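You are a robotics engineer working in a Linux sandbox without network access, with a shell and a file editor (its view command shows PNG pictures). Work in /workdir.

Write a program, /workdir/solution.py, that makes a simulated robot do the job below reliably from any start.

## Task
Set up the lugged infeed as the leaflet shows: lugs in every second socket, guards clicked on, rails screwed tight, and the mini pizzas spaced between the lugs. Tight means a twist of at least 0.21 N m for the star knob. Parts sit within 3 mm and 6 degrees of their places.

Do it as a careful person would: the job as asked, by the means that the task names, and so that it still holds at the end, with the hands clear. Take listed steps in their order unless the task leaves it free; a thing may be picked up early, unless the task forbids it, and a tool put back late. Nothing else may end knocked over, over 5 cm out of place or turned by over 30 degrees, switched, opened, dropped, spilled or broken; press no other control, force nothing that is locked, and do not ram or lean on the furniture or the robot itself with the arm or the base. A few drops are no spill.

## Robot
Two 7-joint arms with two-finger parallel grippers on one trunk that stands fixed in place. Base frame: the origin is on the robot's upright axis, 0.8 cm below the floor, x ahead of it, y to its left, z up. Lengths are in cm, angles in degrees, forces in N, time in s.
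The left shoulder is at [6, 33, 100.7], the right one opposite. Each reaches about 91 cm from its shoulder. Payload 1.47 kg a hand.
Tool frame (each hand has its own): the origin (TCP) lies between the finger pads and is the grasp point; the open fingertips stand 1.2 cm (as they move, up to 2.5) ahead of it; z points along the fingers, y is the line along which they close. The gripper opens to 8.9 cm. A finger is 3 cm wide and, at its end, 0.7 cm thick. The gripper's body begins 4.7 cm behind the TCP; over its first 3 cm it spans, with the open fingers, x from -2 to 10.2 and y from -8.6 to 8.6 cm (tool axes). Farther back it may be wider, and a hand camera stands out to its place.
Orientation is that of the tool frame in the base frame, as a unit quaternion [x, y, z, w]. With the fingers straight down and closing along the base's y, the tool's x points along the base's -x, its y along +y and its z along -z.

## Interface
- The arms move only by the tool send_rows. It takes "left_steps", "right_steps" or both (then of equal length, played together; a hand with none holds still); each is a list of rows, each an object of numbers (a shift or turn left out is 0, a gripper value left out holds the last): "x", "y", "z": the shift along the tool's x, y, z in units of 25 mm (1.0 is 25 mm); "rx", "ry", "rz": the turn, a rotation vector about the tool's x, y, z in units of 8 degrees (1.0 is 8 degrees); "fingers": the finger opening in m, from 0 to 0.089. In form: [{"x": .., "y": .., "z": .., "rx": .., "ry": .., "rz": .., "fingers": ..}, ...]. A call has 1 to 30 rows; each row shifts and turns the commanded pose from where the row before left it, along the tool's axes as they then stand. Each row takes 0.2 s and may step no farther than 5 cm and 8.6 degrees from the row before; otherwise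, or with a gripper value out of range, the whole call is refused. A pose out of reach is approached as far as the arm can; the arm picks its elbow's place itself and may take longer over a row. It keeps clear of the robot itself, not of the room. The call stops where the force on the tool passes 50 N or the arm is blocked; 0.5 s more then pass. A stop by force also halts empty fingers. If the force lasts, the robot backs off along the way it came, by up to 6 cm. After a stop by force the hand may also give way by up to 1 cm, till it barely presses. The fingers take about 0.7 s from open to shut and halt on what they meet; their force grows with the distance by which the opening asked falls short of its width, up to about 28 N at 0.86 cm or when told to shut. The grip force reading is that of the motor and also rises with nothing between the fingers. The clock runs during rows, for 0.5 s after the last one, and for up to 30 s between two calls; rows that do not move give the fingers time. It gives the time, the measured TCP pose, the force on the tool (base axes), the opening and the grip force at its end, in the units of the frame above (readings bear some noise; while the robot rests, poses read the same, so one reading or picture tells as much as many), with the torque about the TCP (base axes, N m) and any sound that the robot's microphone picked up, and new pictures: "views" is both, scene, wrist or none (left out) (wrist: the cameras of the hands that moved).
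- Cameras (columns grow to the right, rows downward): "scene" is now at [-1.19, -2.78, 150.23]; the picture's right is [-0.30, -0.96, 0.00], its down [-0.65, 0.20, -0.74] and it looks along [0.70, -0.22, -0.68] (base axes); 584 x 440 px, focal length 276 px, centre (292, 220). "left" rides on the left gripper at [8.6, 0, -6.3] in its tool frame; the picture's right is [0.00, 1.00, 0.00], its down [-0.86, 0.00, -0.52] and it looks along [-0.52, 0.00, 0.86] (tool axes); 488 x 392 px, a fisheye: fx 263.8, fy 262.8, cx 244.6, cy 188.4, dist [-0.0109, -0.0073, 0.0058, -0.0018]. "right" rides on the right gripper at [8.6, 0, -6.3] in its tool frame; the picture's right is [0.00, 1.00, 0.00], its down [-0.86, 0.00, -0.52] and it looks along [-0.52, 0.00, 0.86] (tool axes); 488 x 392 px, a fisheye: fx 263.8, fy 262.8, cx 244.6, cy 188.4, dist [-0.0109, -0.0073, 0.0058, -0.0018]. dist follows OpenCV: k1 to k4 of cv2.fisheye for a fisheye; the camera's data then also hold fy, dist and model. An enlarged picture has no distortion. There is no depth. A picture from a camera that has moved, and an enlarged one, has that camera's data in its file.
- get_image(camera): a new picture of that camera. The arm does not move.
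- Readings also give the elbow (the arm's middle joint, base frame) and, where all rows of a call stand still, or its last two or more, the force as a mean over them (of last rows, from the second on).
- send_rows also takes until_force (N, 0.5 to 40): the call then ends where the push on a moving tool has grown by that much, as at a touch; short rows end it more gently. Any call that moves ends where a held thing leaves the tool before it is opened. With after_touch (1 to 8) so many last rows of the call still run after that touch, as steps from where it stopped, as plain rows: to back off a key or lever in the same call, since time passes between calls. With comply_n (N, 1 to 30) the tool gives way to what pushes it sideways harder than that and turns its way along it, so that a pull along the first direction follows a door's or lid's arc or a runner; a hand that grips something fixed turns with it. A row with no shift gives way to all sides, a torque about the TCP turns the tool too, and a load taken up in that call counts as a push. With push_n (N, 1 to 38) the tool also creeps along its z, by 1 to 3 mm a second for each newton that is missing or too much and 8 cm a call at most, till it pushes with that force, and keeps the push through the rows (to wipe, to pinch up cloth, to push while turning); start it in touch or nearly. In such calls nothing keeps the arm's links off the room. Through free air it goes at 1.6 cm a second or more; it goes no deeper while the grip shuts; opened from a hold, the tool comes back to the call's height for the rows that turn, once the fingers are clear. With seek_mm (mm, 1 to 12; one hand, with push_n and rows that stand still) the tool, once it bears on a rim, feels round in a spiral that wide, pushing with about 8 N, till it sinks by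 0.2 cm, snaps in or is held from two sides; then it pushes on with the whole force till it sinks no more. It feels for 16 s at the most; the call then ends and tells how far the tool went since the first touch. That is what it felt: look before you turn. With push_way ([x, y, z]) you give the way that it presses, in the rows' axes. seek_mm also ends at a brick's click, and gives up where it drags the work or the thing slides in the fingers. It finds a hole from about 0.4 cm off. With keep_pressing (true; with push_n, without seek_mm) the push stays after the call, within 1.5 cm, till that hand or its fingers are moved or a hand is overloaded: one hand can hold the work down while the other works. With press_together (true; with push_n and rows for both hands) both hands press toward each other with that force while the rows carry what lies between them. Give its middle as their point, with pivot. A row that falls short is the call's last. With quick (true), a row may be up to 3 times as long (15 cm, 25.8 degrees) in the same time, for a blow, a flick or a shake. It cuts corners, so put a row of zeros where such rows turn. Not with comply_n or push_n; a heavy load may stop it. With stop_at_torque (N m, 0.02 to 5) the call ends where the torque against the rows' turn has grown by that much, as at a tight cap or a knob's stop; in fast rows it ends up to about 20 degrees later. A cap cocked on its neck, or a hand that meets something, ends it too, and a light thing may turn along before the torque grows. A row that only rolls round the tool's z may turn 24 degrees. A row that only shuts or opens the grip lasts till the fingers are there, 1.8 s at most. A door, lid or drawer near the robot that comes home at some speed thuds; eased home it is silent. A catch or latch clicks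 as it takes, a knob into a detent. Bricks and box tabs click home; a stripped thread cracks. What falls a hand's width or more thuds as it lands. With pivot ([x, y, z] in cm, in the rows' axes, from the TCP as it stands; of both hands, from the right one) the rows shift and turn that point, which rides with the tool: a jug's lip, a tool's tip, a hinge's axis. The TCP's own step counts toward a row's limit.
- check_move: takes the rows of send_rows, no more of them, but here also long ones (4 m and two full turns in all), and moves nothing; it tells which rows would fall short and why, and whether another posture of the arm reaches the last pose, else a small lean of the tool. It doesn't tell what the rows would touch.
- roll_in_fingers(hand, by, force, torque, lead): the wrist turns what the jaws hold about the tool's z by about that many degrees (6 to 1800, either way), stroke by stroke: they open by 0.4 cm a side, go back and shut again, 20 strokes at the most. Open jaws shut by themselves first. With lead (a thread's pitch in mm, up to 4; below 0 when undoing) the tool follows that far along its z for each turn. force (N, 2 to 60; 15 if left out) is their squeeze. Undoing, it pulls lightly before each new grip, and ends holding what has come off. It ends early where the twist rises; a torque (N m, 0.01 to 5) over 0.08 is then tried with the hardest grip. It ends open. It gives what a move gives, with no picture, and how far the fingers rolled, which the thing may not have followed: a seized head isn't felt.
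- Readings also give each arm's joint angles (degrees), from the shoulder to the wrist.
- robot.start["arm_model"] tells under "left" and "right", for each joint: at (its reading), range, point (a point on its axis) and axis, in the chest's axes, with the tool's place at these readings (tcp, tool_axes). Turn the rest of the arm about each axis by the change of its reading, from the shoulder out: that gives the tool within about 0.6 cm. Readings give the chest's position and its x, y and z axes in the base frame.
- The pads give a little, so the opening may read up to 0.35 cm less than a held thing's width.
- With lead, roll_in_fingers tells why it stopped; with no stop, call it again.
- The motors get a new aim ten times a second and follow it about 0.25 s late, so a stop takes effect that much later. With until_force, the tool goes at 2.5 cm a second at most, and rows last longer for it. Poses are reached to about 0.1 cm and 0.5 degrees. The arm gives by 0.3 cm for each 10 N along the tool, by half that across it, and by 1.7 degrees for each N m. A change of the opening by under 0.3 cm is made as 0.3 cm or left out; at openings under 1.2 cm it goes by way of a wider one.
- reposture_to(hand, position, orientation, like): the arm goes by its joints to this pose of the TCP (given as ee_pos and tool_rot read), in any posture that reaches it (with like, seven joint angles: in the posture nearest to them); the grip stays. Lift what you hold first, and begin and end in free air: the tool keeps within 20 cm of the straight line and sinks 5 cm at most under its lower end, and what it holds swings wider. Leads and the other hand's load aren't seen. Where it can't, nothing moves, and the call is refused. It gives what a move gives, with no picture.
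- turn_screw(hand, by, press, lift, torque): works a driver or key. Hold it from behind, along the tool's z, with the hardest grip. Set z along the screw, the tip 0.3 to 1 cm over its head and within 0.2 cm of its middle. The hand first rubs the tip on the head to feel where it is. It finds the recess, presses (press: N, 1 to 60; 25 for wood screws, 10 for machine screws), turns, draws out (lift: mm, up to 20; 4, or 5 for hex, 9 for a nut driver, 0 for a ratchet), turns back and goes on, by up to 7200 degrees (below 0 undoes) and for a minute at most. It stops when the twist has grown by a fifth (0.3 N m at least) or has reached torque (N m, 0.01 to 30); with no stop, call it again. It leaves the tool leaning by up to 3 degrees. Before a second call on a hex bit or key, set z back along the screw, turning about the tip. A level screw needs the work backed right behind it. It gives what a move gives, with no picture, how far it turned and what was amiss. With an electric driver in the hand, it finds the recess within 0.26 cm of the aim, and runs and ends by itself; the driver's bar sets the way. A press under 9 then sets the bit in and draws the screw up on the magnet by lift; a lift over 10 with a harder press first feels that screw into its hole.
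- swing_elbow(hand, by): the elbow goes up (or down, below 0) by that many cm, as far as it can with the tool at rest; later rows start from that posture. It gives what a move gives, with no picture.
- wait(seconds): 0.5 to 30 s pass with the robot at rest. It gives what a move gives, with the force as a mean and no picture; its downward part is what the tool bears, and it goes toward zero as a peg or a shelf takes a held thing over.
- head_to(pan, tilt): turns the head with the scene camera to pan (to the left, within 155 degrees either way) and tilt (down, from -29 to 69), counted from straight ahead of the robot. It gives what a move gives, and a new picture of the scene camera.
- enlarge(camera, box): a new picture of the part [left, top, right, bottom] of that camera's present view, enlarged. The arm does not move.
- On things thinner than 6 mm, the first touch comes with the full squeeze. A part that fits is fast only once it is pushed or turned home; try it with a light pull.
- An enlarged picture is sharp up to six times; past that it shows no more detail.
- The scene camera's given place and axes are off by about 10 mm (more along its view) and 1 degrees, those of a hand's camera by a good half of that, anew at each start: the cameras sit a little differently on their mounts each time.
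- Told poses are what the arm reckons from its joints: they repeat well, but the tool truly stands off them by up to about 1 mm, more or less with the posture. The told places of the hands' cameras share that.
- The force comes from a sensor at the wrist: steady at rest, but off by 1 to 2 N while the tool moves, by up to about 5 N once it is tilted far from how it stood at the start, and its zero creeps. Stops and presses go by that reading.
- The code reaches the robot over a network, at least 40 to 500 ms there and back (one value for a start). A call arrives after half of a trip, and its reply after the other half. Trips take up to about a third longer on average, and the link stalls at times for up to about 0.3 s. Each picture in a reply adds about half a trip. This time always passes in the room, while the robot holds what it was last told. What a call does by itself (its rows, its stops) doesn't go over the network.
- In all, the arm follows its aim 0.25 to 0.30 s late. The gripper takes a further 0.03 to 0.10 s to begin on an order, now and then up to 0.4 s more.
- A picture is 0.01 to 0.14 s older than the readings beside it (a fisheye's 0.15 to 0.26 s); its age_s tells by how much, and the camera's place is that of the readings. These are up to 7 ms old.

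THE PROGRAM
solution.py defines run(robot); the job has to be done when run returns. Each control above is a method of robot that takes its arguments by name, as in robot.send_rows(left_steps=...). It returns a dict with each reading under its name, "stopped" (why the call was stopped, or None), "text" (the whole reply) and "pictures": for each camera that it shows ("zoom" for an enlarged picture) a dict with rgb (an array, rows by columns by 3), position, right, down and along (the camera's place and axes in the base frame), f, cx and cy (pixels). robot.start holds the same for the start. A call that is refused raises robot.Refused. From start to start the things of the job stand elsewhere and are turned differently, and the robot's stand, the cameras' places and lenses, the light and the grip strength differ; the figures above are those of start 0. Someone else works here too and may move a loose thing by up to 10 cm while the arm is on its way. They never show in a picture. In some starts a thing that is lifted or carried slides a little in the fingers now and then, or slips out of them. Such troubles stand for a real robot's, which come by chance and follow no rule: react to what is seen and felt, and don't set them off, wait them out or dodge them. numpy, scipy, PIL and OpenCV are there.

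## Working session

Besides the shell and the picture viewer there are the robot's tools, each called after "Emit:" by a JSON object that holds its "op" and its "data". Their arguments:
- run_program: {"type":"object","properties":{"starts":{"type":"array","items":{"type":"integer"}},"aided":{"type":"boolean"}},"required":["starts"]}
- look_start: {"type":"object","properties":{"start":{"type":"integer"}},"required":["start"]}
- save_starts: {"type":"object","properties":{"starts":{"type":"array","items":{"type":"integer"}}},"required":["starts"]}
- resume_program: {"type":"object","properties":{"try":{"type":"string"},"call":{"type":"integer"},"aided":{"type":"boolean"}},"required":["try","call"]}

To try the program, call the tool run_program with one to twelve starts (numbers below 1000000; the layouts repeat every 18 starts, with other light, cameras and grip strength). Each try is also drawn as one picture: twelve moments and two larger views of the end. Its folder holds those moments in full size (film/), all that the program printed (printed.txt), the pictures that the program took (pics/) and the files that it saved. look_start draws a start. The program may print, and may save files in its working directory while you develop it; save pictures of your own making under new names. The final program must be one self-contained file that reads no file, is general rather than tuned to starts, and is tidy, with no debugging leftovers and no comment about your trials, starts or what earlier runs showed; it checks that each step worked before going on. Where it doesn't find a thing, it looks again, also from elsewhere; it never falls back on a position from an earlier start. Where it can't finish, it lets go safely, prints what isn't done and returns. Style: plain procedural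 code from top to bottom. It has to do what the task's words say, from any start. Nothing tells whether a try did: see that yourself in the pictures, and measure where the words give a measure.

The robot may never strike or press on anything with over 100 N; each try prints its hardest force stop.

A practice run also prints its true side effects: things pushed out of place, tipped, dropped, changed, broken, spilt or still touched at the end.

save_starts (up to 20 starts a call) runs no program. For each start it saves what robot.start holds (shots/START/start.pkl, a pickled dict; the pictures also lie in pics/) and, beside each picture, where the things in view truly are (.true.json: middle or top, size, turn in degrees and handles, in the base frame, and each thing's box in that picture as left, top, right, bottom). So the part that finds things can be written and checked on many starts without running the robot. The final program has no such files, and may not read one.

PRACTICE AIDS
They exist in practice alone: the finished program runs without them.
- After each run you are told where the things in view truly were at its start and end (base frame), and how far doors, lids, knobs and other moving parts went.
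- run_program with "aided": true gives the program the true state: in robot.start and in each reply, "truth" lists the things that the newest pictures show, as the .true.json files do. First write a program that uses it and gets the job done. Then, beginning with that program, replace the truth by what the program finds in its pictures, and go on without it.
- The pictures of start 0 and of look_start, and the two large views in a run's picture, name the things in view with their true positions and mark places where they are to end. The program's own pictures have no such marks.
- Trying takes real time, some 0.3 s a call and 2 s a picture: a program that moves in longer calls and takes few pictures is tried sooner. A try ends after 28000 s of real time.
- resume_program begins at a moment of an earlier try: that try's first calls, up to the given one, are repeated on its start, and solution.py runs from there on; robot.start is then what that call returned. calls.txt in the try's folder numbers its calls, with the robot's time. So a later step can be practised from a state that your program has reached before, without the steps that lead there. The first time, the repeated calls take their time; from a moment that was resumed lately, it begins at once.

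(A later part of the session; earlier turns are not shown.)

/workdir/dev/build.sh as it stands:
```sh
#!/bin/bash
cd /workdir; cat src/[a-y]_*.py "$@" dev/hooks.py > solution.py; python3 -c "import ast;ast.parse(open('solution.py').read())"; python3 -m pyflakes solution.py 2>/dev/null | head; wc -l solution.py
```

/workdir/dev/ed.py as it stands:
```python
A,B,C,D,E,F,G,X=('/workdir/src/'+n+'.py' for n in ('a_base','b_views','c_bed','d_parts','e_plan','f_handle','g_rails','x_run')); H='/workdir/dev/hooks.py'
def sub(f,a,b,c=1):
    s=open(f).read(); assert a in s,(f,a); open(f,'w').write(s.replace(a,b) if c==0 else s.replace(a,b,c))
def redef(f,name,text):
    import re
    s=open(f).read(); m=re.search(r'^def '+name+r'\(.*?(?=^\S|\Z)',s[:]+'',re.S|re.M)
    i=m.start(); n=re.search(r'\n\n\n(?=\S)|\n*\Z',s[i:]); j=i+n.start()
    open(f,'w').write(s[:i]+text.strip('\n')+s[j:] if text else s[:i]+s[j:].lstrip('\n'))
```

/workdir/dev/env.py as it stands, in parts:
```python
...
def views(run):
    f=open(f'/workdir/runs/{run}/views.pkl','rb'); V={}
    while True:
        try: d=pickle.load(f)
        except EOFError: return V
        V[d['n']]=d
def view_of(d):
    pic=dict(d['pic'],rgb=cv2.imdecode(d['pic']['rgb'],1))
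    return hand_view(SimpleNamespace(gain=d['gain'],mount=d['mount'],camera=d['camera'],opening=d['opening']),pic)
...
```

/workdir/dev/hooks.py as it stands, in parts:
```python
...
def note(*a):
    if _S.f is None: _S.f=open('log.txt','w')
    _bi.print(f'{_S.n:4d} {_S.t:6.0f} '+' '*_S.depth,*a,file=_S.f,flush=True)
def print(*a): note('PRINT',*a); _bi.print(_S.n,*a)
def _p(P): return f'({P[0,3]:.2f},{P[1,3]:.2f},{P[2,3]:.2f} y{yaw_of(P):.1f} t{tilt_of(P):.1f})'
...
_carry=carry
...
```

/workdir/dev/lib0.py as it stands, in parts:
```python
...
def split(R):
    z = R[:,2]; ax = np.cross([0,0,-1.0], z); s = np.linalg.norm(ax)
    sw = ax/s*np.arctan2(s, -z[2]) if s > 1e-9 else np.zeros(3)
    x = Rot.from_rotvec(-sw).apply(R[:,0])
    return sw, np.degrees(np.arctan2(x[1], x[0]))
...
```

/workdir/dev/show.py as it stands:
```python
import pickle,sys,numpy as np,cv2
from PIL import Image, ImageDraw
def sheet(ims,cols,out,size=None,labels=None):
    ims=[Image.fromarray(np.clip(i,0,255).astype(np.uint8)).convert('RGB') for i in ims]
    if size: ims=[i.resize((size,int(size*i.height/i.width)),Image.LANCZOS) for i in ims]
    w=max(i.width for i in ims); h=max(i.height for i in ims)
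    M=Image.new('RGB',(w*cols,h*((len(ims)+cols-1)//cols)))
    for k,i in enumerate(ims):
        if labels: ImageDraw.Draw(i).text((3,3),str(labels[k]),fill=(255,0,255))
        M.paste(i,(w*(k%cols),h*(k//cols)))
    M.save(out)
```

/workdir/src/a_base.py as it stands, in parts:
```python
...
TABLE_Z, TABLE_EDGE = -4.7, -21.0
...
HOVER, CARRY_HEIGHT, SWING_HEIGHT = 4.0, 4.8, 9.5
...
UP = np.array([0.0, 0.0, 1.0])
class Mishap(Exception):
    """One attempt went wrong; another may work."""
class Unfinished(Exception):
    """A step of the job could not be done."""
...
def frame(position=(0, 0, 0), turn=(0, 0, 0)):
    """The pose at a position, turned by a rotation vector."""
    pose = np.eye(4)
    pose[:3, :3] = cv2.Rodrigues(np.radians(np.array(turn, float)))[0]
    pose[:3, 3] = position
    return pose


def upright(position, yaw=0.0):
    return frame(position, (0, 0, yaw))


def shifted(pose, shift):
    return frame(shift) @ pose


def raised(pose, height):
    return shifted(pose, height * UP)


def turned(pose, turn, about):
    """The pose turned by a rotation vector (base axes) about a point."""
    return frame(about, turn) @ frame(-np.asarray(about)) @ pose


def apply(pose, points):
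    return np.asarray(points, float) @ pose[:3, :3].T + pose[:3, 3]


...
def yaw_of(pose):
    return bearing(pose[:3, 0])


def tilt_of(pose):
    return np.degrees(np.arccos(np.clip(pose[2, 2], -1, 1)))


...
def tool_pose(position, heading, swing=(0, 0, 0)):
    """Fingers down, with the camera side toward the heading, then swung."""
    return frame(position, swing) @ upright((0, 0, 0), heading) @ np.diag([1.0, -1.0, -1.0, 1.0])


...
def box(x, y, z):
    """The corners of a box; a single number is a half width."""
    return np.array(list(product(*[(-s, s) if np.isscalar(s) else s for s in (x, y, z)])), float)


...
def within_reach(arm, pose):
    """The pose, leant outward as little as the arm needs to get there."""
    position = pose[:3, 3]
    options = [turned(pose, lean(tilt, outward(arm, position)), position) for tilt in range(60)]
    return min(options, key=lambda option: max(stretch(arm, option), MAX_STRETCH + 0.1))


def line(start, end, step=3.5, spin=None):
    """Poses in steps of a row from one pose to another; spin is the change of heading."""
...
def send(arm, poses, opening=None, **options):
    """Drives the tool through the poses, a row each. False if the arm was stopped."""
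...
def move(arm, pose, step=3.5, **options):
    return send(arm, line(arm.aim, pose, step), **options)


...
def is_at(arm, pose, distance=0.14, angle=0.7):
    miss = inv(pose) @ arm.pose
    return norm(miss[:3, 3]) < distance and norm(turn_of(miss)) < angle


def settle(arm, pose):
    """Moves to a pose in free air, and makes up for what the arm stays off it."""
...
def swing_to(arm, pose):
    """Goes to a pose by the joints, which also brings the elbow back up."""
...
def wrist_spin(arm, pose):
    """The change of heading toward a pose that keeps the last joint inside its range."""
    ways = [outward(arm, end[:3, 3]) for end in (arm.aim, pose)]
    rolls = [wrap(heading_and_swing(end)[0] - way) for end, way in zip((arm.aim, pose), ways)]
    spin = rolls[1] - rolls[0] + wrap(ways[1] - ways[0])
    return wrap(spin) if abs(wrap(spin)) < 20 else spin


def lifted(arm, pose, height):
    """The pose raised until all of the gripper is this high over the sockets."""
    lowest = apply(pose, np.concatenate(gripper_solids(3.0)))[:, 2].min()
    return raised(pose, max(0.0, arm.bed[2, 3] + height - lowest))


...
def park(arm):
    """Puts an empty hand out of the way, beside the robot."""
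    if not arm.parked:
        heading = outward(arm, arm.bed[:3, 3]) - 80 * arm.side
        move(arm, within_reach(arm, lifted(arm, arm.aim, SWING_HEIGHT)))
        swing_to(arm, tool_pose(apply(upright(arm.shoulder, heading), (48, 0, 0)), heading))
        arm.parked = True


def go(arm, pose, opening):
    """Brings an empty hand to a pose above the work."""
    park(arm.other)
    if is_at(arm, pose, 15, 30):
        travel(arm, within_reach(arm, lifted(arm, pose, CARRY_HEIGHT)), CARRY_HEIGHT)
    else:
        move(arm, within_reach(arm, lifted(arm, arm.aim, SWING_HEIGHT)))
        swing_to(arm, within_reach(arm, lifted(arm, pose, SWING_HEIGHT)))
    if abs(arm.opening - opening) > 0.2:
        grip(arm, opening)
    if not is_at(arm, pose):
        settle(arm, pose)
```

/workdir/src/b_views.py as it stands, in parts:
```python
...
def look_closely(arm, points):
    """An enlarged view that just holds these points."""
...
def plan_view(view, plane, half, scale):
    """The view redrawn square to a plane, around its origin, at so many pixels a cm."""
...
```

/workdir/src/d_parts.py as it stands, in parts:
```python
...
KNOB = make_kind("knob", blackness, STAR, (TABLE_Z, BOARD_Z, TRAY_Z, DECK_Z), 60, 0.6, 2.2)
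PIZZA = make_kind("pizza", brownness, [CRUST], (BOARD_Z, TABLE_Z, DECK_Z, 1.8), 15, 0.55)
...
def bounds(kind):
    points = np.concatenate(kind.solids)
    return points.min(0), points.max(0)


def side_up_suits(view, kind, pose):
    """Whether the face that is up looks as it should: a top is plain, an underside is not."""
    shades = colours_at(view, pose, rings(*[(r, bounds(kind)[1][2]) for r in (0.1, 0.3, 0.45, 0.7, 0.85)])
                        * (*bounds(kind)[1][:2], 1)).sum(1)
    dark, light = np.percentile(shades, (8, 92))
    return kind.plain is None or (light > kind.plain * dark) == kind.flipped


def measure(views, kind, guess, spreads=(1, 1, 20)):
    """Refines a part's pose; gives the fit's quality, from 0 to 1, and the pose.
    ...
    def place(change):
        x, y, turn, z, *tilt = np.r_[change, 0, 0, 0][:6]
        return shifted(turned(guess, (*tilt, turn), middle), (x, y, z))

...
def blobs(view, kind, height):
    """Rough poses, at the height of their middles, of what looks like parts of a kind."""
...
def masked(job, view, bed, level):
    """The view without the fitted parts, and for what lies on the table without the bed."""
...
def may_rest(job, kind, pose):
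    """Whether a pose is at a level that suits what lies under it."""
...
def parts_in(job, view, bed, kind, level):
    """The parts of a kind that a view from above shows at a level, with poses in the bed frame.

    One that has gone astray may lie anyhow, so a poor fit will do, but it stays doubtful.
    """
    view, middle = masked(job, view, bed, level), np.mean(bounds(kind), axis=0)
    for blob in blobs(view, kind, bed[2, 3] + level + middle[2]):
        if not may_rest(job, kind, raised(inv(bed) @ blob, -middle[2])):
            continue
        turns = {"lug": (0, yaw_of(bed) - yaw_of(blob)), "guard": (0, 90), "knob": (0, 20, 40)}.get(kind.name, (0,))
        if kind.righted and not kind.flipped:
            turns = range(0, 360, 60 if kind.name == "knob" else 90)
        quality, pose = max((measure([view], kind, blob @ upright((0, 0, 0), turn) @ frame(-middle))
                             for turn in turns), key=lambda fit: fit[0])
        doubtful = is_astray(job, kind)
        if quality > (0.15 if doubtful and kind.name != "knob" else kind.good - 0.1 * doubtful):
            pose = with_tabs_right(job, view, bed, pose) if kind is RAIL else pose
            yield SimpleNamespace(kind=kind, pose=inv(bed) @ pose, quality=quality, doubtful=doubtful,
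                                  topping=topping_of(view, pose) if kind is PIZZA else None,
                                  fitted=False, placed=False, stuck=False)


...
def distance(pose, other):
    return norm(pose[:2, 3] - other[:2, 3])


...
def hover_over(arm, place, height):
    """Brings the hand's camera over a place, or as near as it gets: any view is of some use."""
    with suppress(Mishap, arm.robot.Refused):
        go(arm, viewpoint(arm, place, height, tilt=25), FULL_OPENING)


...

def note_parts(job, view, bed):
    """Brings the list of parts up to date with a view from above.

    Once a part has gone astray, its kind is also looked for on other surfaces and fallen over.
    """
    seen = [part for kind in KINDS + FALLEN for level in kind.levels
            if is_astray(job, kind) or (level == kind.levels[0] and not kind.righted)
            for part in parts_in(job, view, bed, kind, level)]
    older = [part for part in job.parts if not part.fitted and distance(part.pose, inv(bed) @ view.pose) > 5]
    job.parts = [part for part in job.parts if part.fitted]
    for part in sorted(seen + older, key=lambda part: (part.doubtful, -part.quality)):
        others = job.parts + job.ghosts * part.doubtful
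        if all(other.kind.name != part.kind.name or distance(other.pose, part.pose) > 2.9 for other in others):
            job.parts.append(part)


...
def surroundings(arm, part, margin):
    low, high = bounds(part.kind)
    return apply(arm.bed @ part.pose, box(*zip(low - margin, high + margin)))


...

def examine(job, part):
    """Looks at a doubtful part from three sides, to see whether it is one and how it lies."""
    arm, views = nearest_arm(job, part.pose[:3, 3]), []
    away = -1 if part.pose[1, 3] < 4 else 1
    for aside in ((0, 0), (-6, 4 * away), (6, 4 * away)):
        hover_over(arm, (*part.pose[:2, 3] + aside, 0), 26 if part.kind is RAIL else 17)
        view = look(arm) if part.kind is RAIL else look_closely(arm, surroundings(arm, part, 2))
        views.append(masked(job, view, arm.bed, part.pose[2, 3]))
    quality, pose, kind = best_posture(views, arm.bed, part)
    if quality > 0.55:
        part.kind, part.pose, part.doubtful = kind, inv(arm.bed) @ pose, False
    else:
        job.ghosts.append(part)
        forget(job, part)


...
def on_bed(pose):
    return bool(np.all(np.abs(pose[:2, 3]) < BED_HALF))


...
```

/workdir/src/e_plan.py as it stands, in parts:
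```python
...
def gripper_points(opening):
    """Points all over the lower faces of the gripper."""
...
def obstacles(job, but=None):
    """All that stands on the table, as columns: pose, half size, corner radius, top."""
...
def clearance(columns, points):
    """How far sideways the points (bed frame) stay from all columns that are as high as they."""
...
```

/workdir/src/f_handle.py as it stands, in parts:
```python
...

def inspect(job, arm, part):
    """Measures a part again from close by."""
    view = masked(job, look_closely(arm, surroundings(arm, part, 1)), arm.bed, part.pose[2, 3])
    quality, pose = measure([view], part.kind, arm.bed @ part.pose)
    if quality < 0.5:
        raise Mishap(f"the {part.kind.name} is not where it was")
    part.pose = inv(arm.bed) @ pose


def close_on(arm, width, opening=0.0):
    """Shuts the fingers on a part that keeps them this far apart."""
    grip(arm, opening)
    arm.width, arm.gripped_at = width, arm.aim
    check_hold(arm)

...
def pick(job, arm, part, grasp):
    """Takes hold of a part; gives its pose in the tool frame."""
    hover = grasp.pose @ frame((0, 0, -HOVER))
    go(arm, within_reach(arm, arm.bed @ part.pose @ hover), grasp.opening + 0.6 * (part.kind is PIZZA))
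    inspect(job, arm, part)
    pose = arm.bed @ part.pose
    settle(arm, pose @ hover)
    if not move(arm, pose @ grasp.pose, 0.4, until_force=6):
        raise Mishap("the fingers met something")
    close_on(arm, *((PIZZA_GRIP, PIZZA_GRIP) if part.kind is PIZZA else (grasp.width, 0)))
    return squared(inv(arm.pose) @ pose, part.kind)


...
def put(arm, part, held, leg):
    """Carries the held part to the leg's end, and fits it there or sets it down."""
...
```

```bash
cd /workdir && cat > dev/t_k5.py <<'E'
exec(open('/workdir/dev/env.py').read())
run=sys.argv[1]; V=views(run)
job=SimpleNamespace(parts=[],fixtures=[],astray=None,ghosts=[])
ims=[]
for n in map(int,sys.argv[2:]):
    d=V[n]; v=view_of(d); bed=d['bed']; m=masked(job,v,bed,TABLE_Z); middle=np.mean(bounds(KNOB),axis=0)
    print(n)
    for blob in blobs(m,KNOB,bed[2,3]+TABLE_Z+middle[2]):
        l=inv(bed)@blob
        if not may_rest(job,KNOB,raised(l,-middle[2])): continue
        r=[measure([m],KNOB,blob@upright((0,0,0),t)@frame(-middle)) for t in (0,20,40)]
        q,p=max(r,key=lambda f:f[0]); print('  ',l[:2,3],np.round([f[0] for f in r],2),(inv(bed)@p)[:2,3],side_up_suits(m,KNOB,p))
    plan=plan_view(m,bed@frame((-11,-11,TABLE_Z+middle[2])),(8,8),24); im=np.clip(plan.rgb*1.5,0,255).astype(np.uint8); im[plan.hidden]//=2; ims.append(im)
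cv2.imwrite('/workdir/dev/o.png',np.hstack(ims)[...,::-1])
E
python3 dev/t_k5.py 022_start6 825 1073 1078 1083
```

```text
825
   [ 9.65 -9.24] [0.18 0.09 0.14] [ 9.17 -8.46] True
   [ 7.15 -9.22] [0.11 0.15 0.11] [ 7.03 -8.8 ] False
   [  5.55 -10.44] [0.14 0.11 0.08] [ 6.2  -9.41] True
   [ 3.62 -9.46] [0.09 0.11 0.15] [ 3.64 -8.6 ] False
   [  0.2  -10.54] [0.03 0.05 0.1 ] [-0.22 -9.57] True
   [-0.06 -9.51] [0.07 0.11 0.11] [ 0.24 -8.84] True
   [ -4.54 -15.69] [0.99 0.99 0.98] [ -4.7  -15.69] True
   [-4.06 -9.38] [0.11 0.08 0.05] [-4.  -9.4] True
   [ -7.56 -20.31] [0.22 0.18 0.17] [ -6.75 -20.73] True
   [-11.6  -20.68] [0.17 0.21 0.18] [-11.96 -20.83] False
   [-11.31 -10.17] [0.56 0.56 0.57] [-11.29 -10.16] True
   [-15.08  -9.21] [0.09 0.15 0.09] [-15.3   -8.34] False
   [-19.29  -9.57] [0.28 0.17 0.2 ] [-19.17  -8.69] True
   [-21.98  -9.86] [0.3  0.21 0.31] [-21.76  -9.36] True
   [-31.81  -9.46] [0.11 0.14 0.09] [-31.32  -9.37] True
   [-33.16  -9.52] [0.22 0.27 0.21] [-32.67  -9.75] True
1073
   [ 4.19 -9.15] [0.11 0.13 0.14] [ 3.98 -8.6 ] True
   [  0.78 -10.06] [0.14 0.21 0.2 ] [ 0.9  -9.95] True
   [-2.99 -9.11] [0.13 0.1  0.09] [-3.19 -9.17] True
   [ -5.45 -10.76] [0.15 0.18 0.18] [ -4.97 -10.23] True
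   [-6.52 -9.34] [0.24 0.22 0.23] [-6.1  -8.71] True
   [-8.86 -9.33] [0.16 0.15 0.18] [-8.35 -8.85] False
   [-11.08 -10.  ] [0.78 0.79 0.77] [-11.28 -10.1 ] True
   [-11.87 -11.61] [0.37 0.41 0.4 ] [-11.72 -11.1 ] True
   [-13.84  -8.95] [0.16 0.19 0.17] [-13.97  -8.83] False
   [-15.34  -8.84] [0.14 0.19 0.14] [-15.39  -8.79] True
   [-16.81 -10.57] [0.13 0.17 0.18] [-17.05 -10.22] True
   [-17.98 -10.65] [0.18 0.17 0.17] [-18.47 -10.23] True
   [-19.39  -9.37] [0.08 0.13 0.13] [-20.05  -9.27] True
   [-22.23  -9.32] [0.23 0.21 0.28] [-22.1   -8.92] True
   [-29.08  -9.31] [0.2  0.21 0.2 ] [-29.16  -8.51] False
   [-33.25  -9.16] [0.18 0.24 0.13] [-32.81  -9.61] True
   [-33.64  -5.45] [0.08 0.16 0.13] [-33.11  -5.78] False
1078
   [22.45 -9.45] [0.17 0.18 0.14] [23.17 -9.13] True
   [18.94 -9.52] [0.   0.05 0.03] [19.47 -9.32] True
   [15.27 -9.4 ] [0.   0.01 0.01] [15.27 -9.4 ] True
   [12.76 -9.38] [0.   0.01 0.01] [12.64 -9.25] True
   [10.92 -9.4 ] [0.   0.   0.01] [10.86 -9.28] True
   [ 8.25 -9.37] [0.07 0.11 0.04] [ 7.67 -9.18] True
   [ 6.59 -9.24] [0.04 0.04 0.05] [ 6.76 -7.84] False
   [  6.31 -10.72] [0.17 0.14 0.18] [  5.89 -10.06] True
   [  4.85 -10.11] [0.18 0.09 0.17] [ 5.05 -9.76] True
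   [ 1.73 -9.37] [0.07 0.11 0.08] [ 2.16 -8.57] False
   [  1.28 -10.84] [0.16 0.16 0.15] [  1.05 -10.11] True
   [ -7.42 -11.  ] [0.1  0.13 0.1 ] [ -8.07 -10.41] False
   [-8.63 -9.41] [0.13 0.11 0.16] [-8.33 -9.62] False
   [-11.36 -10.03] [0.9  0.89 0.89] [-11.25 -10.2 ] True
   [-18.07 -10.35] [0.17 0.18 0.17] [-17.51 -10.32] True
   [-17.94  -8.69] [0. 0. 0.] [-17.94  -8.69] True
1083
   [ -9.89 -19.73] [0.16 0.12 0.11] [-10.3  -20.18] True
   [-12.25 -19.88] [0.22 0.2  0.18] [-12.55 -20.37] True
   [-11.89 -10.72] [1.   1.   0.97] [-11.28 -10.16] True
   [-14.58 -19.87] [0.18 0.18 0.18] [-14.83 -20.38] False
   [-16.6  -20.06] [0.27 0.26 0.24] [-16.77 -20.34] True
   [-18.29 -20.26] [0.28 0.29 0.26] [-17.91 -20.45] True
   [-20.95 -20.06] [0.24 0.23 0.23] [-20.74 -20.3 ] False
   [-26.41 -10.46] [0.09 0.09 0.12] [-26.41 -10.14] True
   [-33.6   -6.07] [0.26 0.27 0.15] [-32.89  -6.12] False
```

View /workdir/dev/o.png

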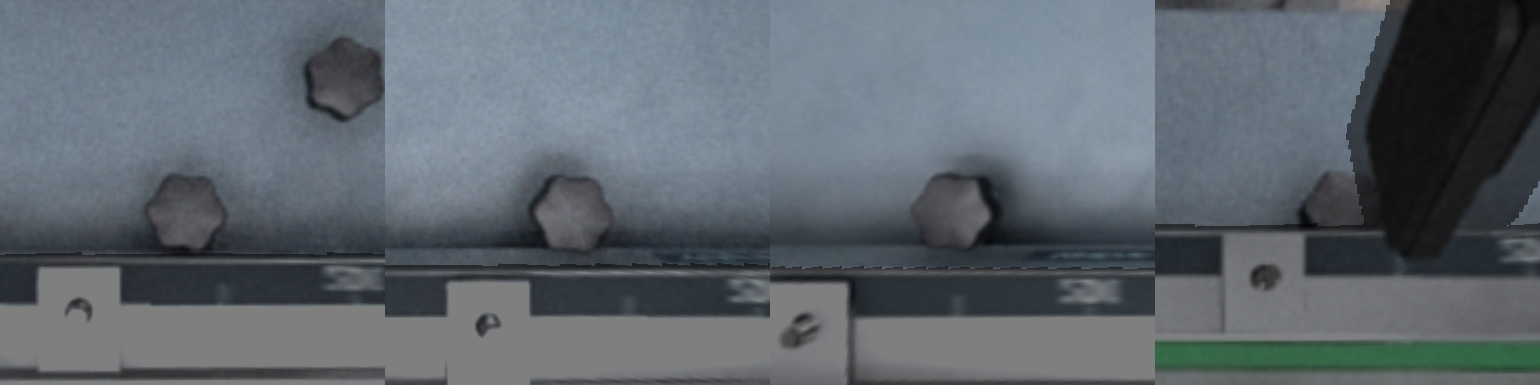

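```bash
cd /workdir && rm -rf /tmp/src_022 && cp -r src /tmp/src_022 && cat > /tmp/e.py <<'E'
exec(open('/workdir/dev/ed.py').read())
redef(A,'travel','''
def follow(arm, corners):
    """Goes along the corners of a way; an arm that gets out of shape is set right higher up."""
    way = [arm.aim] + [within_reach(arm, corner) for corner in corners]
    if not send(arm, [row for a, b in zip(way, way[1:]) for row in line(a, b)]):
        raise Mishap(arm.stopped)
    if abs(arm.joints[2]) > 50 or not is_at(arm, arm.aim, 1, 3):
        swing_over(arm, way[-1])
    settle(arm, way[-1])


def swing_over(arm, pose):
    """Lifts the hand well clear of the work, and swings it to the same height over a pose."""
    move(arm, within_reach(arm, lifted(arm, arm.aim, SWING_HEIGHT)))
    swing_to(arm, within_reach(arm, lifted(arm, pose, SWING_HEIGHT)))


def travel(arm, pose, height, step=3.0):
    """Goes straight up, across at a height and down to the pose."""
    start, end = lifted(arm, arm.aim, height), lifted(arm, pose, height)
    follow(arm, line(arm.aim, start, step) + line(start, end, step, wrist_spin(arm, pose)))
    if not is_at(arm, pose):
        settle(arm, pose)
''')
sub(A,'''        move(arm, within_reach(arm, lifted(arm, arm.aim, SWING_HEIGHT)))
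        swing_to(arm, tool_pose(apply(upright(arm.shoulder, heading), (48, 0, 0)), heading))
''','''        swing_over(arm, tool_pose(apply(upright(arm.shoulder, heading), (48, 0, 0)), heading))
''')
sub(A,'''    if is_at(arm, pose, 15, 30):
        travel(arm, within_reach(arm, lifted(arm, pose, CARRY_HEIGHT)), CARRY_HEIGHT)
    else:
        move(arm, within_reach(arm, lifted(arm, arm.aim, SWING_HEIGHT)))
        swing_to(arm, within_reach(arm, lifted(arm, pose, SWING_HEIGHT)))
''','''    if not is_at(arm, pose, 15, 30):
        swing_over(arm, pose)
    elif not is_at(arm, pose, 1.5, 30):
        travel(arm, within_reach(arm, lifted(arm, pose, CARRY_HEIGHT)), CARRY_HEIGHT)
''')
sub(D,'''        return shifted(turned(guess, (*tilt, turn), middle), (x, y, z))''','''        return shifted(turned(guess, (*tilt, turn * (kind is not PIZZA)), middle), (x, y, z))''')
sub(D,'''        turns = {"lug": (0, yaw_of(bed) - yaw_of(blob)), "guard": (0, 90), "knob": (0, 20, 40)}.get(kind.name, (0,))
''','''        square = yaw_of(bed) - yaw_of(blob)
        turns = {"lug": (0, square), "guard": (0, 90), "rail": (0,),
                 "knob": (0, 20, 40), "pizza": (square,)}[kind.name]
''')
sub(D,'''        if all(other.kind.name != part.kind.name or distance(other.pose, part.pose) > 2.9 for other in others):
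''','''        if not any(is_same(part, other) for other in others):
''')
sub(D,'''def note_parts(job, view, bed):''','''def is_same(part, other):
    return (part.kind.name == other.kind.name and on_bed(part.pose) == on_bed(other.pose)
            and distance(part.pose, other.pose) < 2.9)


def note_parts(job, view, bed):''')
sub(D,'''    if quality > 0.55:
        part.kind, part.pose, part.doubtful = kind, inv(arm.bed) @ pose, False
''','''    if quality > 0.66:
        part.kind, part.pose, part.doubtful = kind, levelled(kind, inv(arm.bed) @ pose), False
''')
sub(D,'''def examine(job, part):''','''def levelled(kind, pose):
    """The pose laid flat on a known surface, if it nearly lies so."""
    level = min(kind.levels, key=lambda level: abs(level - pose[2, 3]))
    if tilt_of(pose) > 12 or abs(level - pose[2, 3]) > 0.4:
        return pose
    x, y, _ = apply(pose, (0, 0, np.mean(bounds(kind), axis=0)[2]))
    return upright((x, y, level), yaw_of(pose))


def examine(job, part):''')
redef(F,'inspect','''
def inspect(job, arm, part):
    """Measures a part again from close by, or from right above if it doesn't show from here."""
    for from_above in (False, True):
        if from_above:
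            hover_over(arm, part.pose[:3, 3] * (1, 1.2, 0), 17)
        view = look_closely(arm, surroundings(arm, part, 1))
        view = masked(job, view, arm.bed, part.pose[2, 3])
        quality, pose = measure([view], part.kind, arm.bed @ part.pose)
        if quality > 0.55:
            part.pose = inv(arm.bed) @ pose
            return
    raise Mishap(f"the {part.kind.name} is not where it was")
''')
sub(F,'''    go(arm, within_reach(arm, arm.bed @ part.pose @ hover), grasp.opening + 0.6 * (part.kind is PIZZA))
    inspect(job, arm, part)
    pose = arm.bed @ part.pose
    settle(arm, pose @ hover)
''','''    go(arm, within_reach(arm, arm.bed @ part.pose @ hover), grasp.opening)
    inspect(job, arm, part)
    pose = arm.bed @ part.pose
    go(arm, pose @ hover, grasp.opening)
''')
E
grep -n "0.6 \* (part.kind is PIZZA)" /tmp/src_018/*.py; grep -n "PIZZA" /tmp/src_018/e_plan.py /tmp/src_018/f_handle.py; for r in 022_start2 022_start6 022_start9 022_start13 022_start22; do python3 - <<E
import re
L=open('/workdir/runs/$r/log.txt').read().splitlines()
calls={int(l.split()[0]):l.split()[-1] for l in open('/workdir/runs/$r/calls.txt') if l[0].isdigit()}
n=0;m=0
for i,l in enumerate(L):
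    if ' travel ' in l and 'g2' in l.split(' w')[-1] or ' travel ' in l and ' g3.' in l:
        a=int(L[i-1][:4]); b=int(l[:4]); m+=1
        if any(calls.get(k)=='reposture_to' for k in range(a+1,b+1)): n+=1; print('   ',l[:60])
print('$r',n,m)
E
done
```

```text
/tmp/src_018/f_handle.py:41:    go(arm, within_reach(arm, arm.bed @ part.pose @ hover), grasp.opening + 0.6 * (part.kind is PIZZA))
/tmp/src_018/e_plan.py:22:    elif kind is PIZZA and abs(pitch) < 20:
/tmp/src_018/e_plan.py:105:    own = np.abs(PITCHES) * (1 + (kind is PIZZA)) + np.abs(wrap(HEADINGS, 60))[:, None] * (kind is KNOB)
/tmp/src_018/f_handle.py:34:    turn = 0 if kind is PIZZA else wrap(bearing(held[1, :3]) - 90, 60 if kind is KNOB else 90)
/tmp/src_018/f_handle.py:41:    go(arm, within_reach(arm, arm.bed @ part.pose @ hover), grasp.opening + 0.6 * (part.kind is PIZZA))
/tmp/src_018/f_handle.py:47:    close_on(arm, *((PIZZA_GRIP, PIZZA_GRIP) if part.kind is PIZZA else (grasp.width, 0)))
/tmp/src_018/f_handle.py:174:            lower(arm, rest, 3, 0.1 if kind is PIZZA else 0.4)
/tmp/src_018/f_handle.py:223:        if leg.final and norm((part.pose - goal)[:3, 3]) < (0.17 if kind is PIZZA else 0.4):
022_start2 0 26
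022_start6 0 21
022_start9 0 24
022_start13 0 28
022_start22 0 27
```

```bash
cd /workdir && cat >> /tmp/e.py <<'E'
sub(F,'''    go(arm, within_reach(arm, arm.bed @ part.pose @ hover), grasp.opening)
    inspect(job, arm, part)
    pose = arm.bed @ part.pose
    go(arm, pose @ hover, grasp.opening)
''','''    opening = grasp.opening + 0.6 * (part.kind is PIZZA and not on_bed(part.pose))
    go(arm, within_reach(arm, arm.bed @ part.pose @ hover), opening)
    inspect(job, arm, part)
    pose = arm.bed @ part.pose
    go(arm, pose @ hover, opening)
''')
redef(F,'carry','''
def carry(job, arm, part, held, tool):
    """Lifts the held part and brings it over a pose of the tool, rising only where it has to."""
    if not move(arm, raised(arm.aim, 3), 0.5, until_force=15):
        raise Mishap(f"the {part.kind.name} is stuck")
    low, high = bounds(part.kind)
    load = apply(held, box(*np.linspace(low * (1, 1, 0), high, 4).T))
    points, columns = np.r_[load, gripper_points(arm.width)], obstacles(job, part)
    way = [arm.aim]
    for pose in line(arm.aim, tool, 1.5, wrist_spin(arm, tool)):
        pose = raised(pose, way[-1][2, 3] - pose[2, 3])
        while clearance(columns, apply(inv(arm.bed) @ pose, points) - 1.1 * UP) < 1.2:
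            pose = raised(pose, 0.6)
            way.append(raised(way[-1], 0.6))
        way.append(pose)
    follow(arm, way[1:])
''')
sub(F,'def put(arm, part, held, leg):','def put(job, arm, part, held, leg):')
sub(F,'        carry(arm, part, tool)','        carry(job, arm, part, held, tool)')
sub(F,'put(leg.arm, part, pick(','put(job, leg.arm, part, pick(')
sub(F,'''            part.stuck = True
            continue
''','''            if on_bed(part.pose) and kind is PIZZA:
                raise Unfinished("no hand can get at a pizza that lies on the infeed")
            part.stuck = True
            continue
''')
sub(H,'''def carry(arm,part,tool):
    held=inv(arm.pose)@arm.bed@part.pose; _carry(arm,part,tool)
''','''def carry(job,arm,part,held,tool):
    _carry(job,arm,part,held,tool); note('carried',_p(inv(arm.bed)@arm.pose@held))
''')
sub(H,'''_tr=travel
def travel(arm,*a):''','''_tr=follow
def follow(arm,*a):''')
E
python3 /tmp/e.py && dev/build.sh
```

```text
1761 solution.py
```

Emit:
{"op": "run_program", "data": {"starts": [2,6,9,11,13,22], "aided": true}}

```text
start 2: the program ran to its end; ended at 2138 s after 1222 calls; force stops 0; side effects: none; picture: runs/023_start2/film.png
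truly, at the start (base frame, cm): pusher lug middle [57.8, 41.1, 76.1], turned -87.0 degrees; pusher lug middle [58.0, 36.1, 76.1], turned -87.0 degrees; pusher lug middle [62.3, 41.3, 76.1], turned -87.0 degrees; pusher lug middle [62.5, 36.3, 76.1], turned -87.0 degrees; pusher lug middle [66.7, 41.6, 76.1], turned -87.0 degrees; pusher lug middle [67.0, 36.6, 76.1], turned -87.0 degrees; guide rail middle [81.5, 28.2, 73.9], turned -78.0 degrees; guide rail middle [88.1, -20.7, 73.9], turned -88.0 degrees; pepperoni mini pizza middle [61.6, -42.8, 74.8], turned -90.0 degrees; spinach mini pizza middle [77.6, -50.8, 74.8], turned -40.0 degrees; pepperoni mini pizza middle [61.6, -50.8, 74.8], turned 10.0 degrees; spinach mini pizza middle [69.6, -42.8, 74.8], turned 60.0 degrees; pepperoni mini pizza middle [77.6, -42.8, 74.8], turned 110.0 degrees; sprocket guard middle [55.0, 17.1, 74.2], turned -70.0 degrees; sprocket guard middle [57.5, -15.2, 74.2], turned -84.0 degrees; star knob middle [51.7, 26.8, 74.5], turned -160.0 degrees
truly, at the end (base frame, cm): pusher lug middle [67.1, 24.6, 78.8], turned -87.0 degrees; pusher lug middle [68.8, -5.4, 78.8], turned -86.0 degrees; pusher lug middle [67.7, 14.6, 78.8], turned -87.0 degrees; pusher lug middle [69.4, -15.4, 78.8], turned -87.0 degrees; pusher lug middle [68.3, 4.6, 78.8], turned -87.0 degrees; pusher lug middle [69.9, -25.3, 78.8], turned -87.0 degrees; guide rail middle [63.0, -0.8, 78.9], turned -87.0 degrees; guide rail middle [74.2, 0.0, 78.9], turned 93.0 degrees; pepperoni mini pizza middle [67.5, 19.7, 79.0], turned -76.0 degrees; spinach mini pizza middle [69.2, -10.3, 79.0], turned -28.0 degrees; pepperoni mini pizza middle [69.8, -20.3, 79.0], turned 25.0 degrees; spinach mini pizza middle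 [68.0, 9.6, 79.0], turned 80.0 degrees; pepperoni mini pizza middle [68.7, -0.3, 79.0], turned 106.0 degrees; sprocket guard middle [67.0, 28.4, 79.2], turned -87.0 degrees; sprocket guard middle [70.1, -29.3, 79.2], turned 93.0 degrees; star knob middle [74.2, 14.9, 80.0], turned -108.0 degrees
290 Trying again, since the guard is not where it was.
1077 Trying again, since the part is not in the fingers.
1218 The infeed is set up.

start 6: the program ran to its end; ended at 1950 s after 1233 calls; force stops 0; side effects: none; picture: runs/023_start6/film.png
truly, at the start (base frame, cm): pusher lug middle [57.1, 33.9, 76.3], turned -86.0 degrees; pusher lug middle [57.4, 28.9, 76.3], turned -86.0 degrees; pusher lug middle [61.5, 34.3, 76.3], turned -86.0 degrees; pusher lug middle [61.9, 29.3, 76.3], turned -86.0 degrees; pusher lug middle [66.0, 34.6, 76.3], turned -86.0 degrees; pusher lug middle [66.4, 29.6, 76.3], turned -86.0 degrees; guide rail middle [83.8, 17.3, 74.2], turned -86.0 degrees; guide rail middle [86.6, -29.4, 74.2], turned -95.0 degrees; pepperoni mini pizza middle [58.0, -52.3, 75.1], turned -81.0 degrees; spinach mini pizza middle [76.6, -58.1, 75.1], turned 173.0 degrees; pepperoni mini pizza middle [59.3, -60.2, 75.1], turned 19.0 degrees; spinach mini pizza middle [65.9, -51.0, 75.1], turned 69.0 degrees; pepperoni mini pizza middle [73.8, -49.6, 75.1], turned 119.0 degrees; sprocket guard middle [55.7, 9.6, 74.4], turned -84.0 degrees; sprocket guard middle [56.3, -18.6, 74.4], turned -94.0 degrees; star knob middle [52.6, -3.8, 74.8], turned -152.0 degrees
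truly, at the end (base frame, cm): pusher lug middle [66.8, 17.6, 79.0], turned -86.0 degrees; pusher lug middle [69.1, -12.3, 79.0], turned -86.0 degrees; pusher lug middle [67.6, 7.6, 79.0], turned -86.0 degrees; pusher lug middle [69.8, -22.3, 79.0], turned -86.0 degrees; pusher lug middle [68.3, -2.3, 79.0], turned -86.0 degrees; pusher lug middle [70.6, -32.3, 79.0], turned -86.0 degrees; guide rail middle [63.0, -7.6, 79.2], turned -86.0 degrees; guide rail middle [74.2, -6.8, 79.2], turned 94.0 degrees; pepperoni mini pizza middle [68.8, -7.2, 79.3], turned -52.0 degrees; spinach mini pizza middle [76.6, -58.1, 75.1], turned 173.0 degrees; pepperoni mini pizza middle [59.3, -60.2, 75.1], turned 19.0 degrees; spinach mini pizza middle [68.0, 2.8, 79.3], turned 83.0 degrees; pepperoni mini pizza middle [67.3, 12.7, 79.3], turned 134.0 degrees; sprocket guard middle [66.5, 21.5, 79.4], turned -86.0 degrees; sprocket guard middle [70.8, -36.1, 79.4], turned -86.0 degrees; star knob middle [61.1, 7.2, 80.3], turned -56.0 degrees
1229 Stopped, since no hand can get at a pizza that lies on the infeed. Not done: pizzas.

start 9: the program ran to its end; ended at 2538 s after 1344 calls; force stops 0; side effects: none; picture: runs/023_start9/film.png
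truly, at the start (base frame, cm): pusher lug middle [63.2, 35.2, 76.9], turned -95.0 degrees; pusher lug middle [62.8, 30.2, 76.9], turned -95.0 degrees; pusher lug middle [67.7, 34.8, 76.9], turned -95.0 degrees; pusher lug middle [67.2, 29.9, 76.9], turned -95.0 degrees; pusher lug middle [72.1, 34.5, 76.9], turned -95.0 degrees; pusher lug middle [71.7, 29.5, 76.9], turned -95.0 degrees; guide rail middle [85.2, 14.2, 74.8], turned -102.0 degrees; guide rail middle [82.0, -37.1, 74.8], turned -98.0 degrees; pepperoni mini pizza middle [54.0, -48.6, 75.7], turned -104.0 degrees; spinach mini pizza middle [67.6, -60.1, 75.7], turned -54.0 degrees; pepperoni mini pizza middle [52.1, -56.3, 75.7], turned -4.0 degrees; spinach mini pizza middle [61.7, -50.5, 75.7], turned 46.0 degrees; pepperoni mini pizza middle [69.5, -52.4, 75.7], turned 96.0 degrees; sprocket guard middle [54.8, 13.3, 75.0], turned -85.0 degrees; sprocket guard middle [52.5, -26.6, 75.0], turned -14.0 degrees; star knob middle [57.0, 34.5, 75.3], turned -152.0 degrees
truly, at the end (base frame, cm): pusher lug middle [70.2, 17.5, 79.6], turned -95.0 degrees; pusher lug middle [67.7, -12.3, 79.6], turned 85.0 degrees; pusher lug middle [69.4, 7.6, 79.6], turned -95.0 degrees; pusher lug middle [66.9, -22.3, 79.6], turned -95.0 degrees; pusher lug middle [68.5, -2.4, 79.6], turned -95.0 degrees; pusher lug middle [66.0, -32.3, 79.6], turned -95.0 degrees; guide rail middle [62.5, -6.8, 79.8], turned -94.0 degrees; guide rail middle [73.8, -7.9, 79.8], turned 85.0 degrees; pepperoni mini pizza middle [69.9, 12.5, 79.9], turned -88.0 degrees; spinach mini pizza middle [67.3, -17.3, 79.9], turned -38.0 degrees; pepperoni mini pizza middle [66.6, -27.2, 79.9], turned 11.0 degrees; spinach mini pizza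 middle [69.0, 2.6, 79.9], turned 57.0 degrees; pepperoni mini pizza middle [68.1, -7.4, 79.9], turned 111.0 degrees; sprocket guard middle [70.5, 21.5, 80.0], turned -95.0 degrees; sprocket guard middle [65.7, -36.1, 80.0], turned 85.0 degrees; star knob middle [62.9, 8.2, 80.8], turned -124.0 degrees
186 Trying again, since the part is not in the fingers.
1340 The infeed is set up.

start 11: the program ran to its end; ended at 632 s after 356 calls; force stops 0; side effects: none; picture: runs/023_start11/film.png
truly, at the start (base frame, cm): pusher lug middle [61.3, 27.1, 76.1], turned -94.0 degrees; pusher lug middle [60.9, 22.1, 76.1], turned -94.0 degrees; pusher lug middle [65.8, 26.8, 76.1], turned -94.0 degrees; pusher lug middle [65.4, 21.8, 76.1], turned -94.0 degrees; pusher lug middle [70.3, 26.4, 76.1], turned -94.0 degrees; pusher lug middle [69.9, 21.4, 76.1], turned -94.0 degrees; guide rail middle [86.1, 6.6, 73.9], turned -97.0 degrees; guide rail middle [81.2, -38.9, 73.9], turned -89.0 degrees; pepperoni mini pizza middle [51.4, -55.0, 74.8], turned -89.0 degrees; spinach mini pizza middle [67.6, -62.6, 74.8], turned -39.0 degrees; pepperoni mini pizza middle [51.6, -63.0, 74.8], turned 11.0 degrees; spinach mini pizza middle [59.4, -54.8, 74.8], turned 61.0 degrees; pepperoni mini pizza middle [67.4, -54.6, 74.8], turned 111.0 degrees; sprocket guard middle [54.0, 3.1, 74.2], turned -89.0 degrees; sprocket guard middle [52.9, -26.7, 74.2], turned 40.0 degrees; star knob middle [54.3, 21.7, 74.5], turned 55.0 degrees
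truly, at the end (base frame, cm): pusher lug middle [70.4, 17.7, 74.6], turned -93.0 degrees; pusher lug middle [66.2, -20.4, 78.8], turned -94.0 degrees; pusher lug middle [67.7, -0.4, 78.8], turned -94.0 degrees; pusher lug middle [65.4, -30.4, 78.8], turned -94.0 degrees; pusher lug middle [67.0, -10.4, 78.8], turned -95.0 degrees; pusher lug middle [64.6, -40.4, 78.8], turned -94.0 degrees; guide rail middle [86.1, 6.6, 73.9], turned -97.0 degrees; guide rail middle [81.2, -38.9, 73.9], turned -89.0 degrees; pepperoni mini pizza middle [51.4, -55.0, 74.8], turned -89.0 degrees; spinach mini pizza middle [67.6, -62.6, 74.8], turned -39.0 degrees; pepperoni mini pizza middle [51.6, -63.0, 74.8], turned 11.0 degrees; spinach mini pizza middle [59.4, -54.8, 74.8], turned 61.0 degrees; pepperoni mini pizza middle [67.4, -54.6, 74.8], turned 111.0 degrees; sprocket guard middle [54.0, 3.1, 74.2], turned -89.0 degrees; sprocket guard middle [52.9, -26.7, 74.2], turned 40.0 degrees; star knob middle [54.3, 21.7, 74.5], turned 55.0 degrees
235 Trying again, since the part is not in the fingers.
352 Stopped, since no lug was found that a hand can get at. Not done: lugs, guards, rails, star knobs, pizzas.

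start 13: the program ran to its end; ended at 666 s after 338 calls; force stops 0; side effects: none; picture: runs/023_start13/film.png
truly, at the start (base frame, cm): pusher lug middle [66.1, 36.9, 76.3], turned -95.0 degrees; pusher lug middle [65.7, 31.9, 76.3], turned -95.0 degrees; pusher lug middle [70.6, 36.5, 76.3], turned -95.0 degrees; pusher lug middle [70.2, 31.6, 76.3], turned -95.0 degrees; pusher lug middle [75.1, 36.2, 76.3], turned -95.0 degrees; pusher lug middle [74.7, 31.2, 76.3], turned -95.0 degrees; guide rail middle [89.1, 19.7, 74.2], turned 89.0 degrees; guide rail middle [85.8, -34.7, 74.2], turned -91.0 degrees; pepperoni mini pizza middle [55.5, -49.1, 75.1], turned -84.0 degrees; spinach mini pizza middle [72.3, -55.3, 75.1], turned -34.0 degrees; pepperoni mini pizza middle [56.4, -57.0, 75.1], turned 16.0 degrees; spinach mini pizza middle [63.5, -48.2, 75.1], turned 66.0 degrees; pepperoni mini pizza middle [71.4, -47.3, 75.1], turned 116.0 degrees; sprocket guard middle [61.1, 9.1, 74.4], turned -100.0 degrees; sprocket guard middle [56.2, -19.1, 74.4], turned 86.0 degrees; star knob middle [58.8, 24.7, 74.8], turned -161.0 degrees
truly, at the end (base frame, cm): pusher lug middle [72.5, 9.3, 79.0], turned -95.0 degrees; pusher lug middle [70.1, -20.6, 79.0], turned -95.0 degrees; pusher lug middle [71.7, -0.7, 79.0], turned -95.0 degrees; pusher lug middle [70.3, 27.1, 75.7], turned -95.0 degrees; pusher lug middle [70.9, -10.6, 79.0], turned -95.0 degrees; pusher lug middle [69.3, -30.5, 79.0], turned -95.0 degrees; guide rail middle [89.1, 19.7, 74.2], turned 89.0 degrees; guide rail middle [85.8, -34.7, 74.2], turned -91.0 degrees; pepperoni mini pizza middle [55.5, -49.1, 75.1], turned -84.0 degrees; spinach mini pizza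 middle [72.3, -55.3, 75.1], turned -34.0 degrees; pepperoni mini pizza middle [56.4, -57.0, 75.1], turned 16.0 degrees; spinach mini pizza middle [63.5, -48.2, 75.1], turned 66.0 degrees; pepperoni mini pizza middle [71.4, -47.3, 75.1], turned 116.0 degrees; sprocket guard middle [61.1, 9.1, 74.4], turned -100.0 degrees; sprocket guard middle [56.2, -19.1, 74.4], turned 86.0 degrees; star knob middle [58.8, 24.7, 74.8], turned -161.0 degrees
145 Trying again, since the part is not in the fingers.
334 Stopped, since no lug was found that a hand can get at. Not done: lugs, guards, rails, star knobs, pizzas.

start 22: the program ran to its end; ended at 2362 s after 1291 calls; force stops 0; side effects: none; picture: runs/023_start22/film.png
truly, at the start (base frame, cm): pusher lug middle [59.4, 37.9, 76.1], turned -90.0 degrees; pusher lug middle [59.4, 32.9, 76.1], turned -90.0 degrees; pusher lug middle [63.9, 37.9, 76.1], turned -90.0 degrees; pusher lug middle [63.9, 32.9, 76.1], turned -90.0 degrees; pusher lug middle [68.4, 37.9, 76.1], turned -90.0 degrees; pusher lug middle [68.4, 32.9, 76.1], turned -90.0 degrees; guide rail middle [87.4, 21.5, 74.0], turned -90.0 degrees; guide rail middle [85.6, -30.0, 74.0], turned -86.0 degrees; pepperoni mini pizza middle [54.4, -39.5, 74.9], turned 128.0 degrees; spinach mini pizza middle [70.6, -52.2, 74.9], turned -53.0 degrees; pepperoni mini pizza middle [55.0, -48.6, 74.9], turned -3.0 degrees; spinach mini pizza middle [63.3, -42.1, 74.9], turned 173.0 degrees; pepperoni mini pizza middle [72.4, -44.4, 74.9], turned 97.0 degrees; sprocket guard middle [55.3, 13.5, 74.2], turned -76.0 degrees; sprocket guard middle [52.4, -26.0, 74.2], turned -98.0 degrees; star knob middle [53.7, 6.7, 74.6], turned 35.0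 degrees
truly, at the end (base frame, cm): pusher lug middle [67.9, 20.8, 78.8], turned -90.0 degrees; pusher lug middle [67.9, -9.2, 78.8], turned -90.0 degrees; pusher lug middle [67.9, 10.9, 78.8], turned -90.0 degrees; pusher lug middle [67.9, -19.1, 78.8], turned -90.0 degrees; pusher lug middle [67.9, 0.9, 78.8], turned -90.0 degrees; pusher lug middle [67.9, -29.2, 78.8], turned -90.0 degrees; guide rail middle [62.2, -4.1, 79.0], turned -90.0 degrees; guide rail middle [73.5, -4.1, 79.0], turned 90.0 degrees; pepperoni mini pizza middle [67.9, 15.9, 79.1], turned 144.0 degrees; spinach mini pizza middle [67.9, -14.1, 79.1], turned -38.0 degrees; pepperoni mini pizza middle [67.9, -24.2, 79.1], turned 11.0 degrees; spinach mini pizza middle [67.9, 5.9, 79.1], turned 143.0 degrees; pepperoni mini pizza middle [67.8, -4.1, 79.1], turned 112.0 degrees; sprocket guard middle [67.9, 24.8, 79.3], turned -90.0 degrees; sprocket guard middle [67.9, -33.0, 79.3], turned -90.0 degrees; star knob middle [74.4, 10.9, 80.1], turned 106.0 degrees
1287 The infeed is set up.
```

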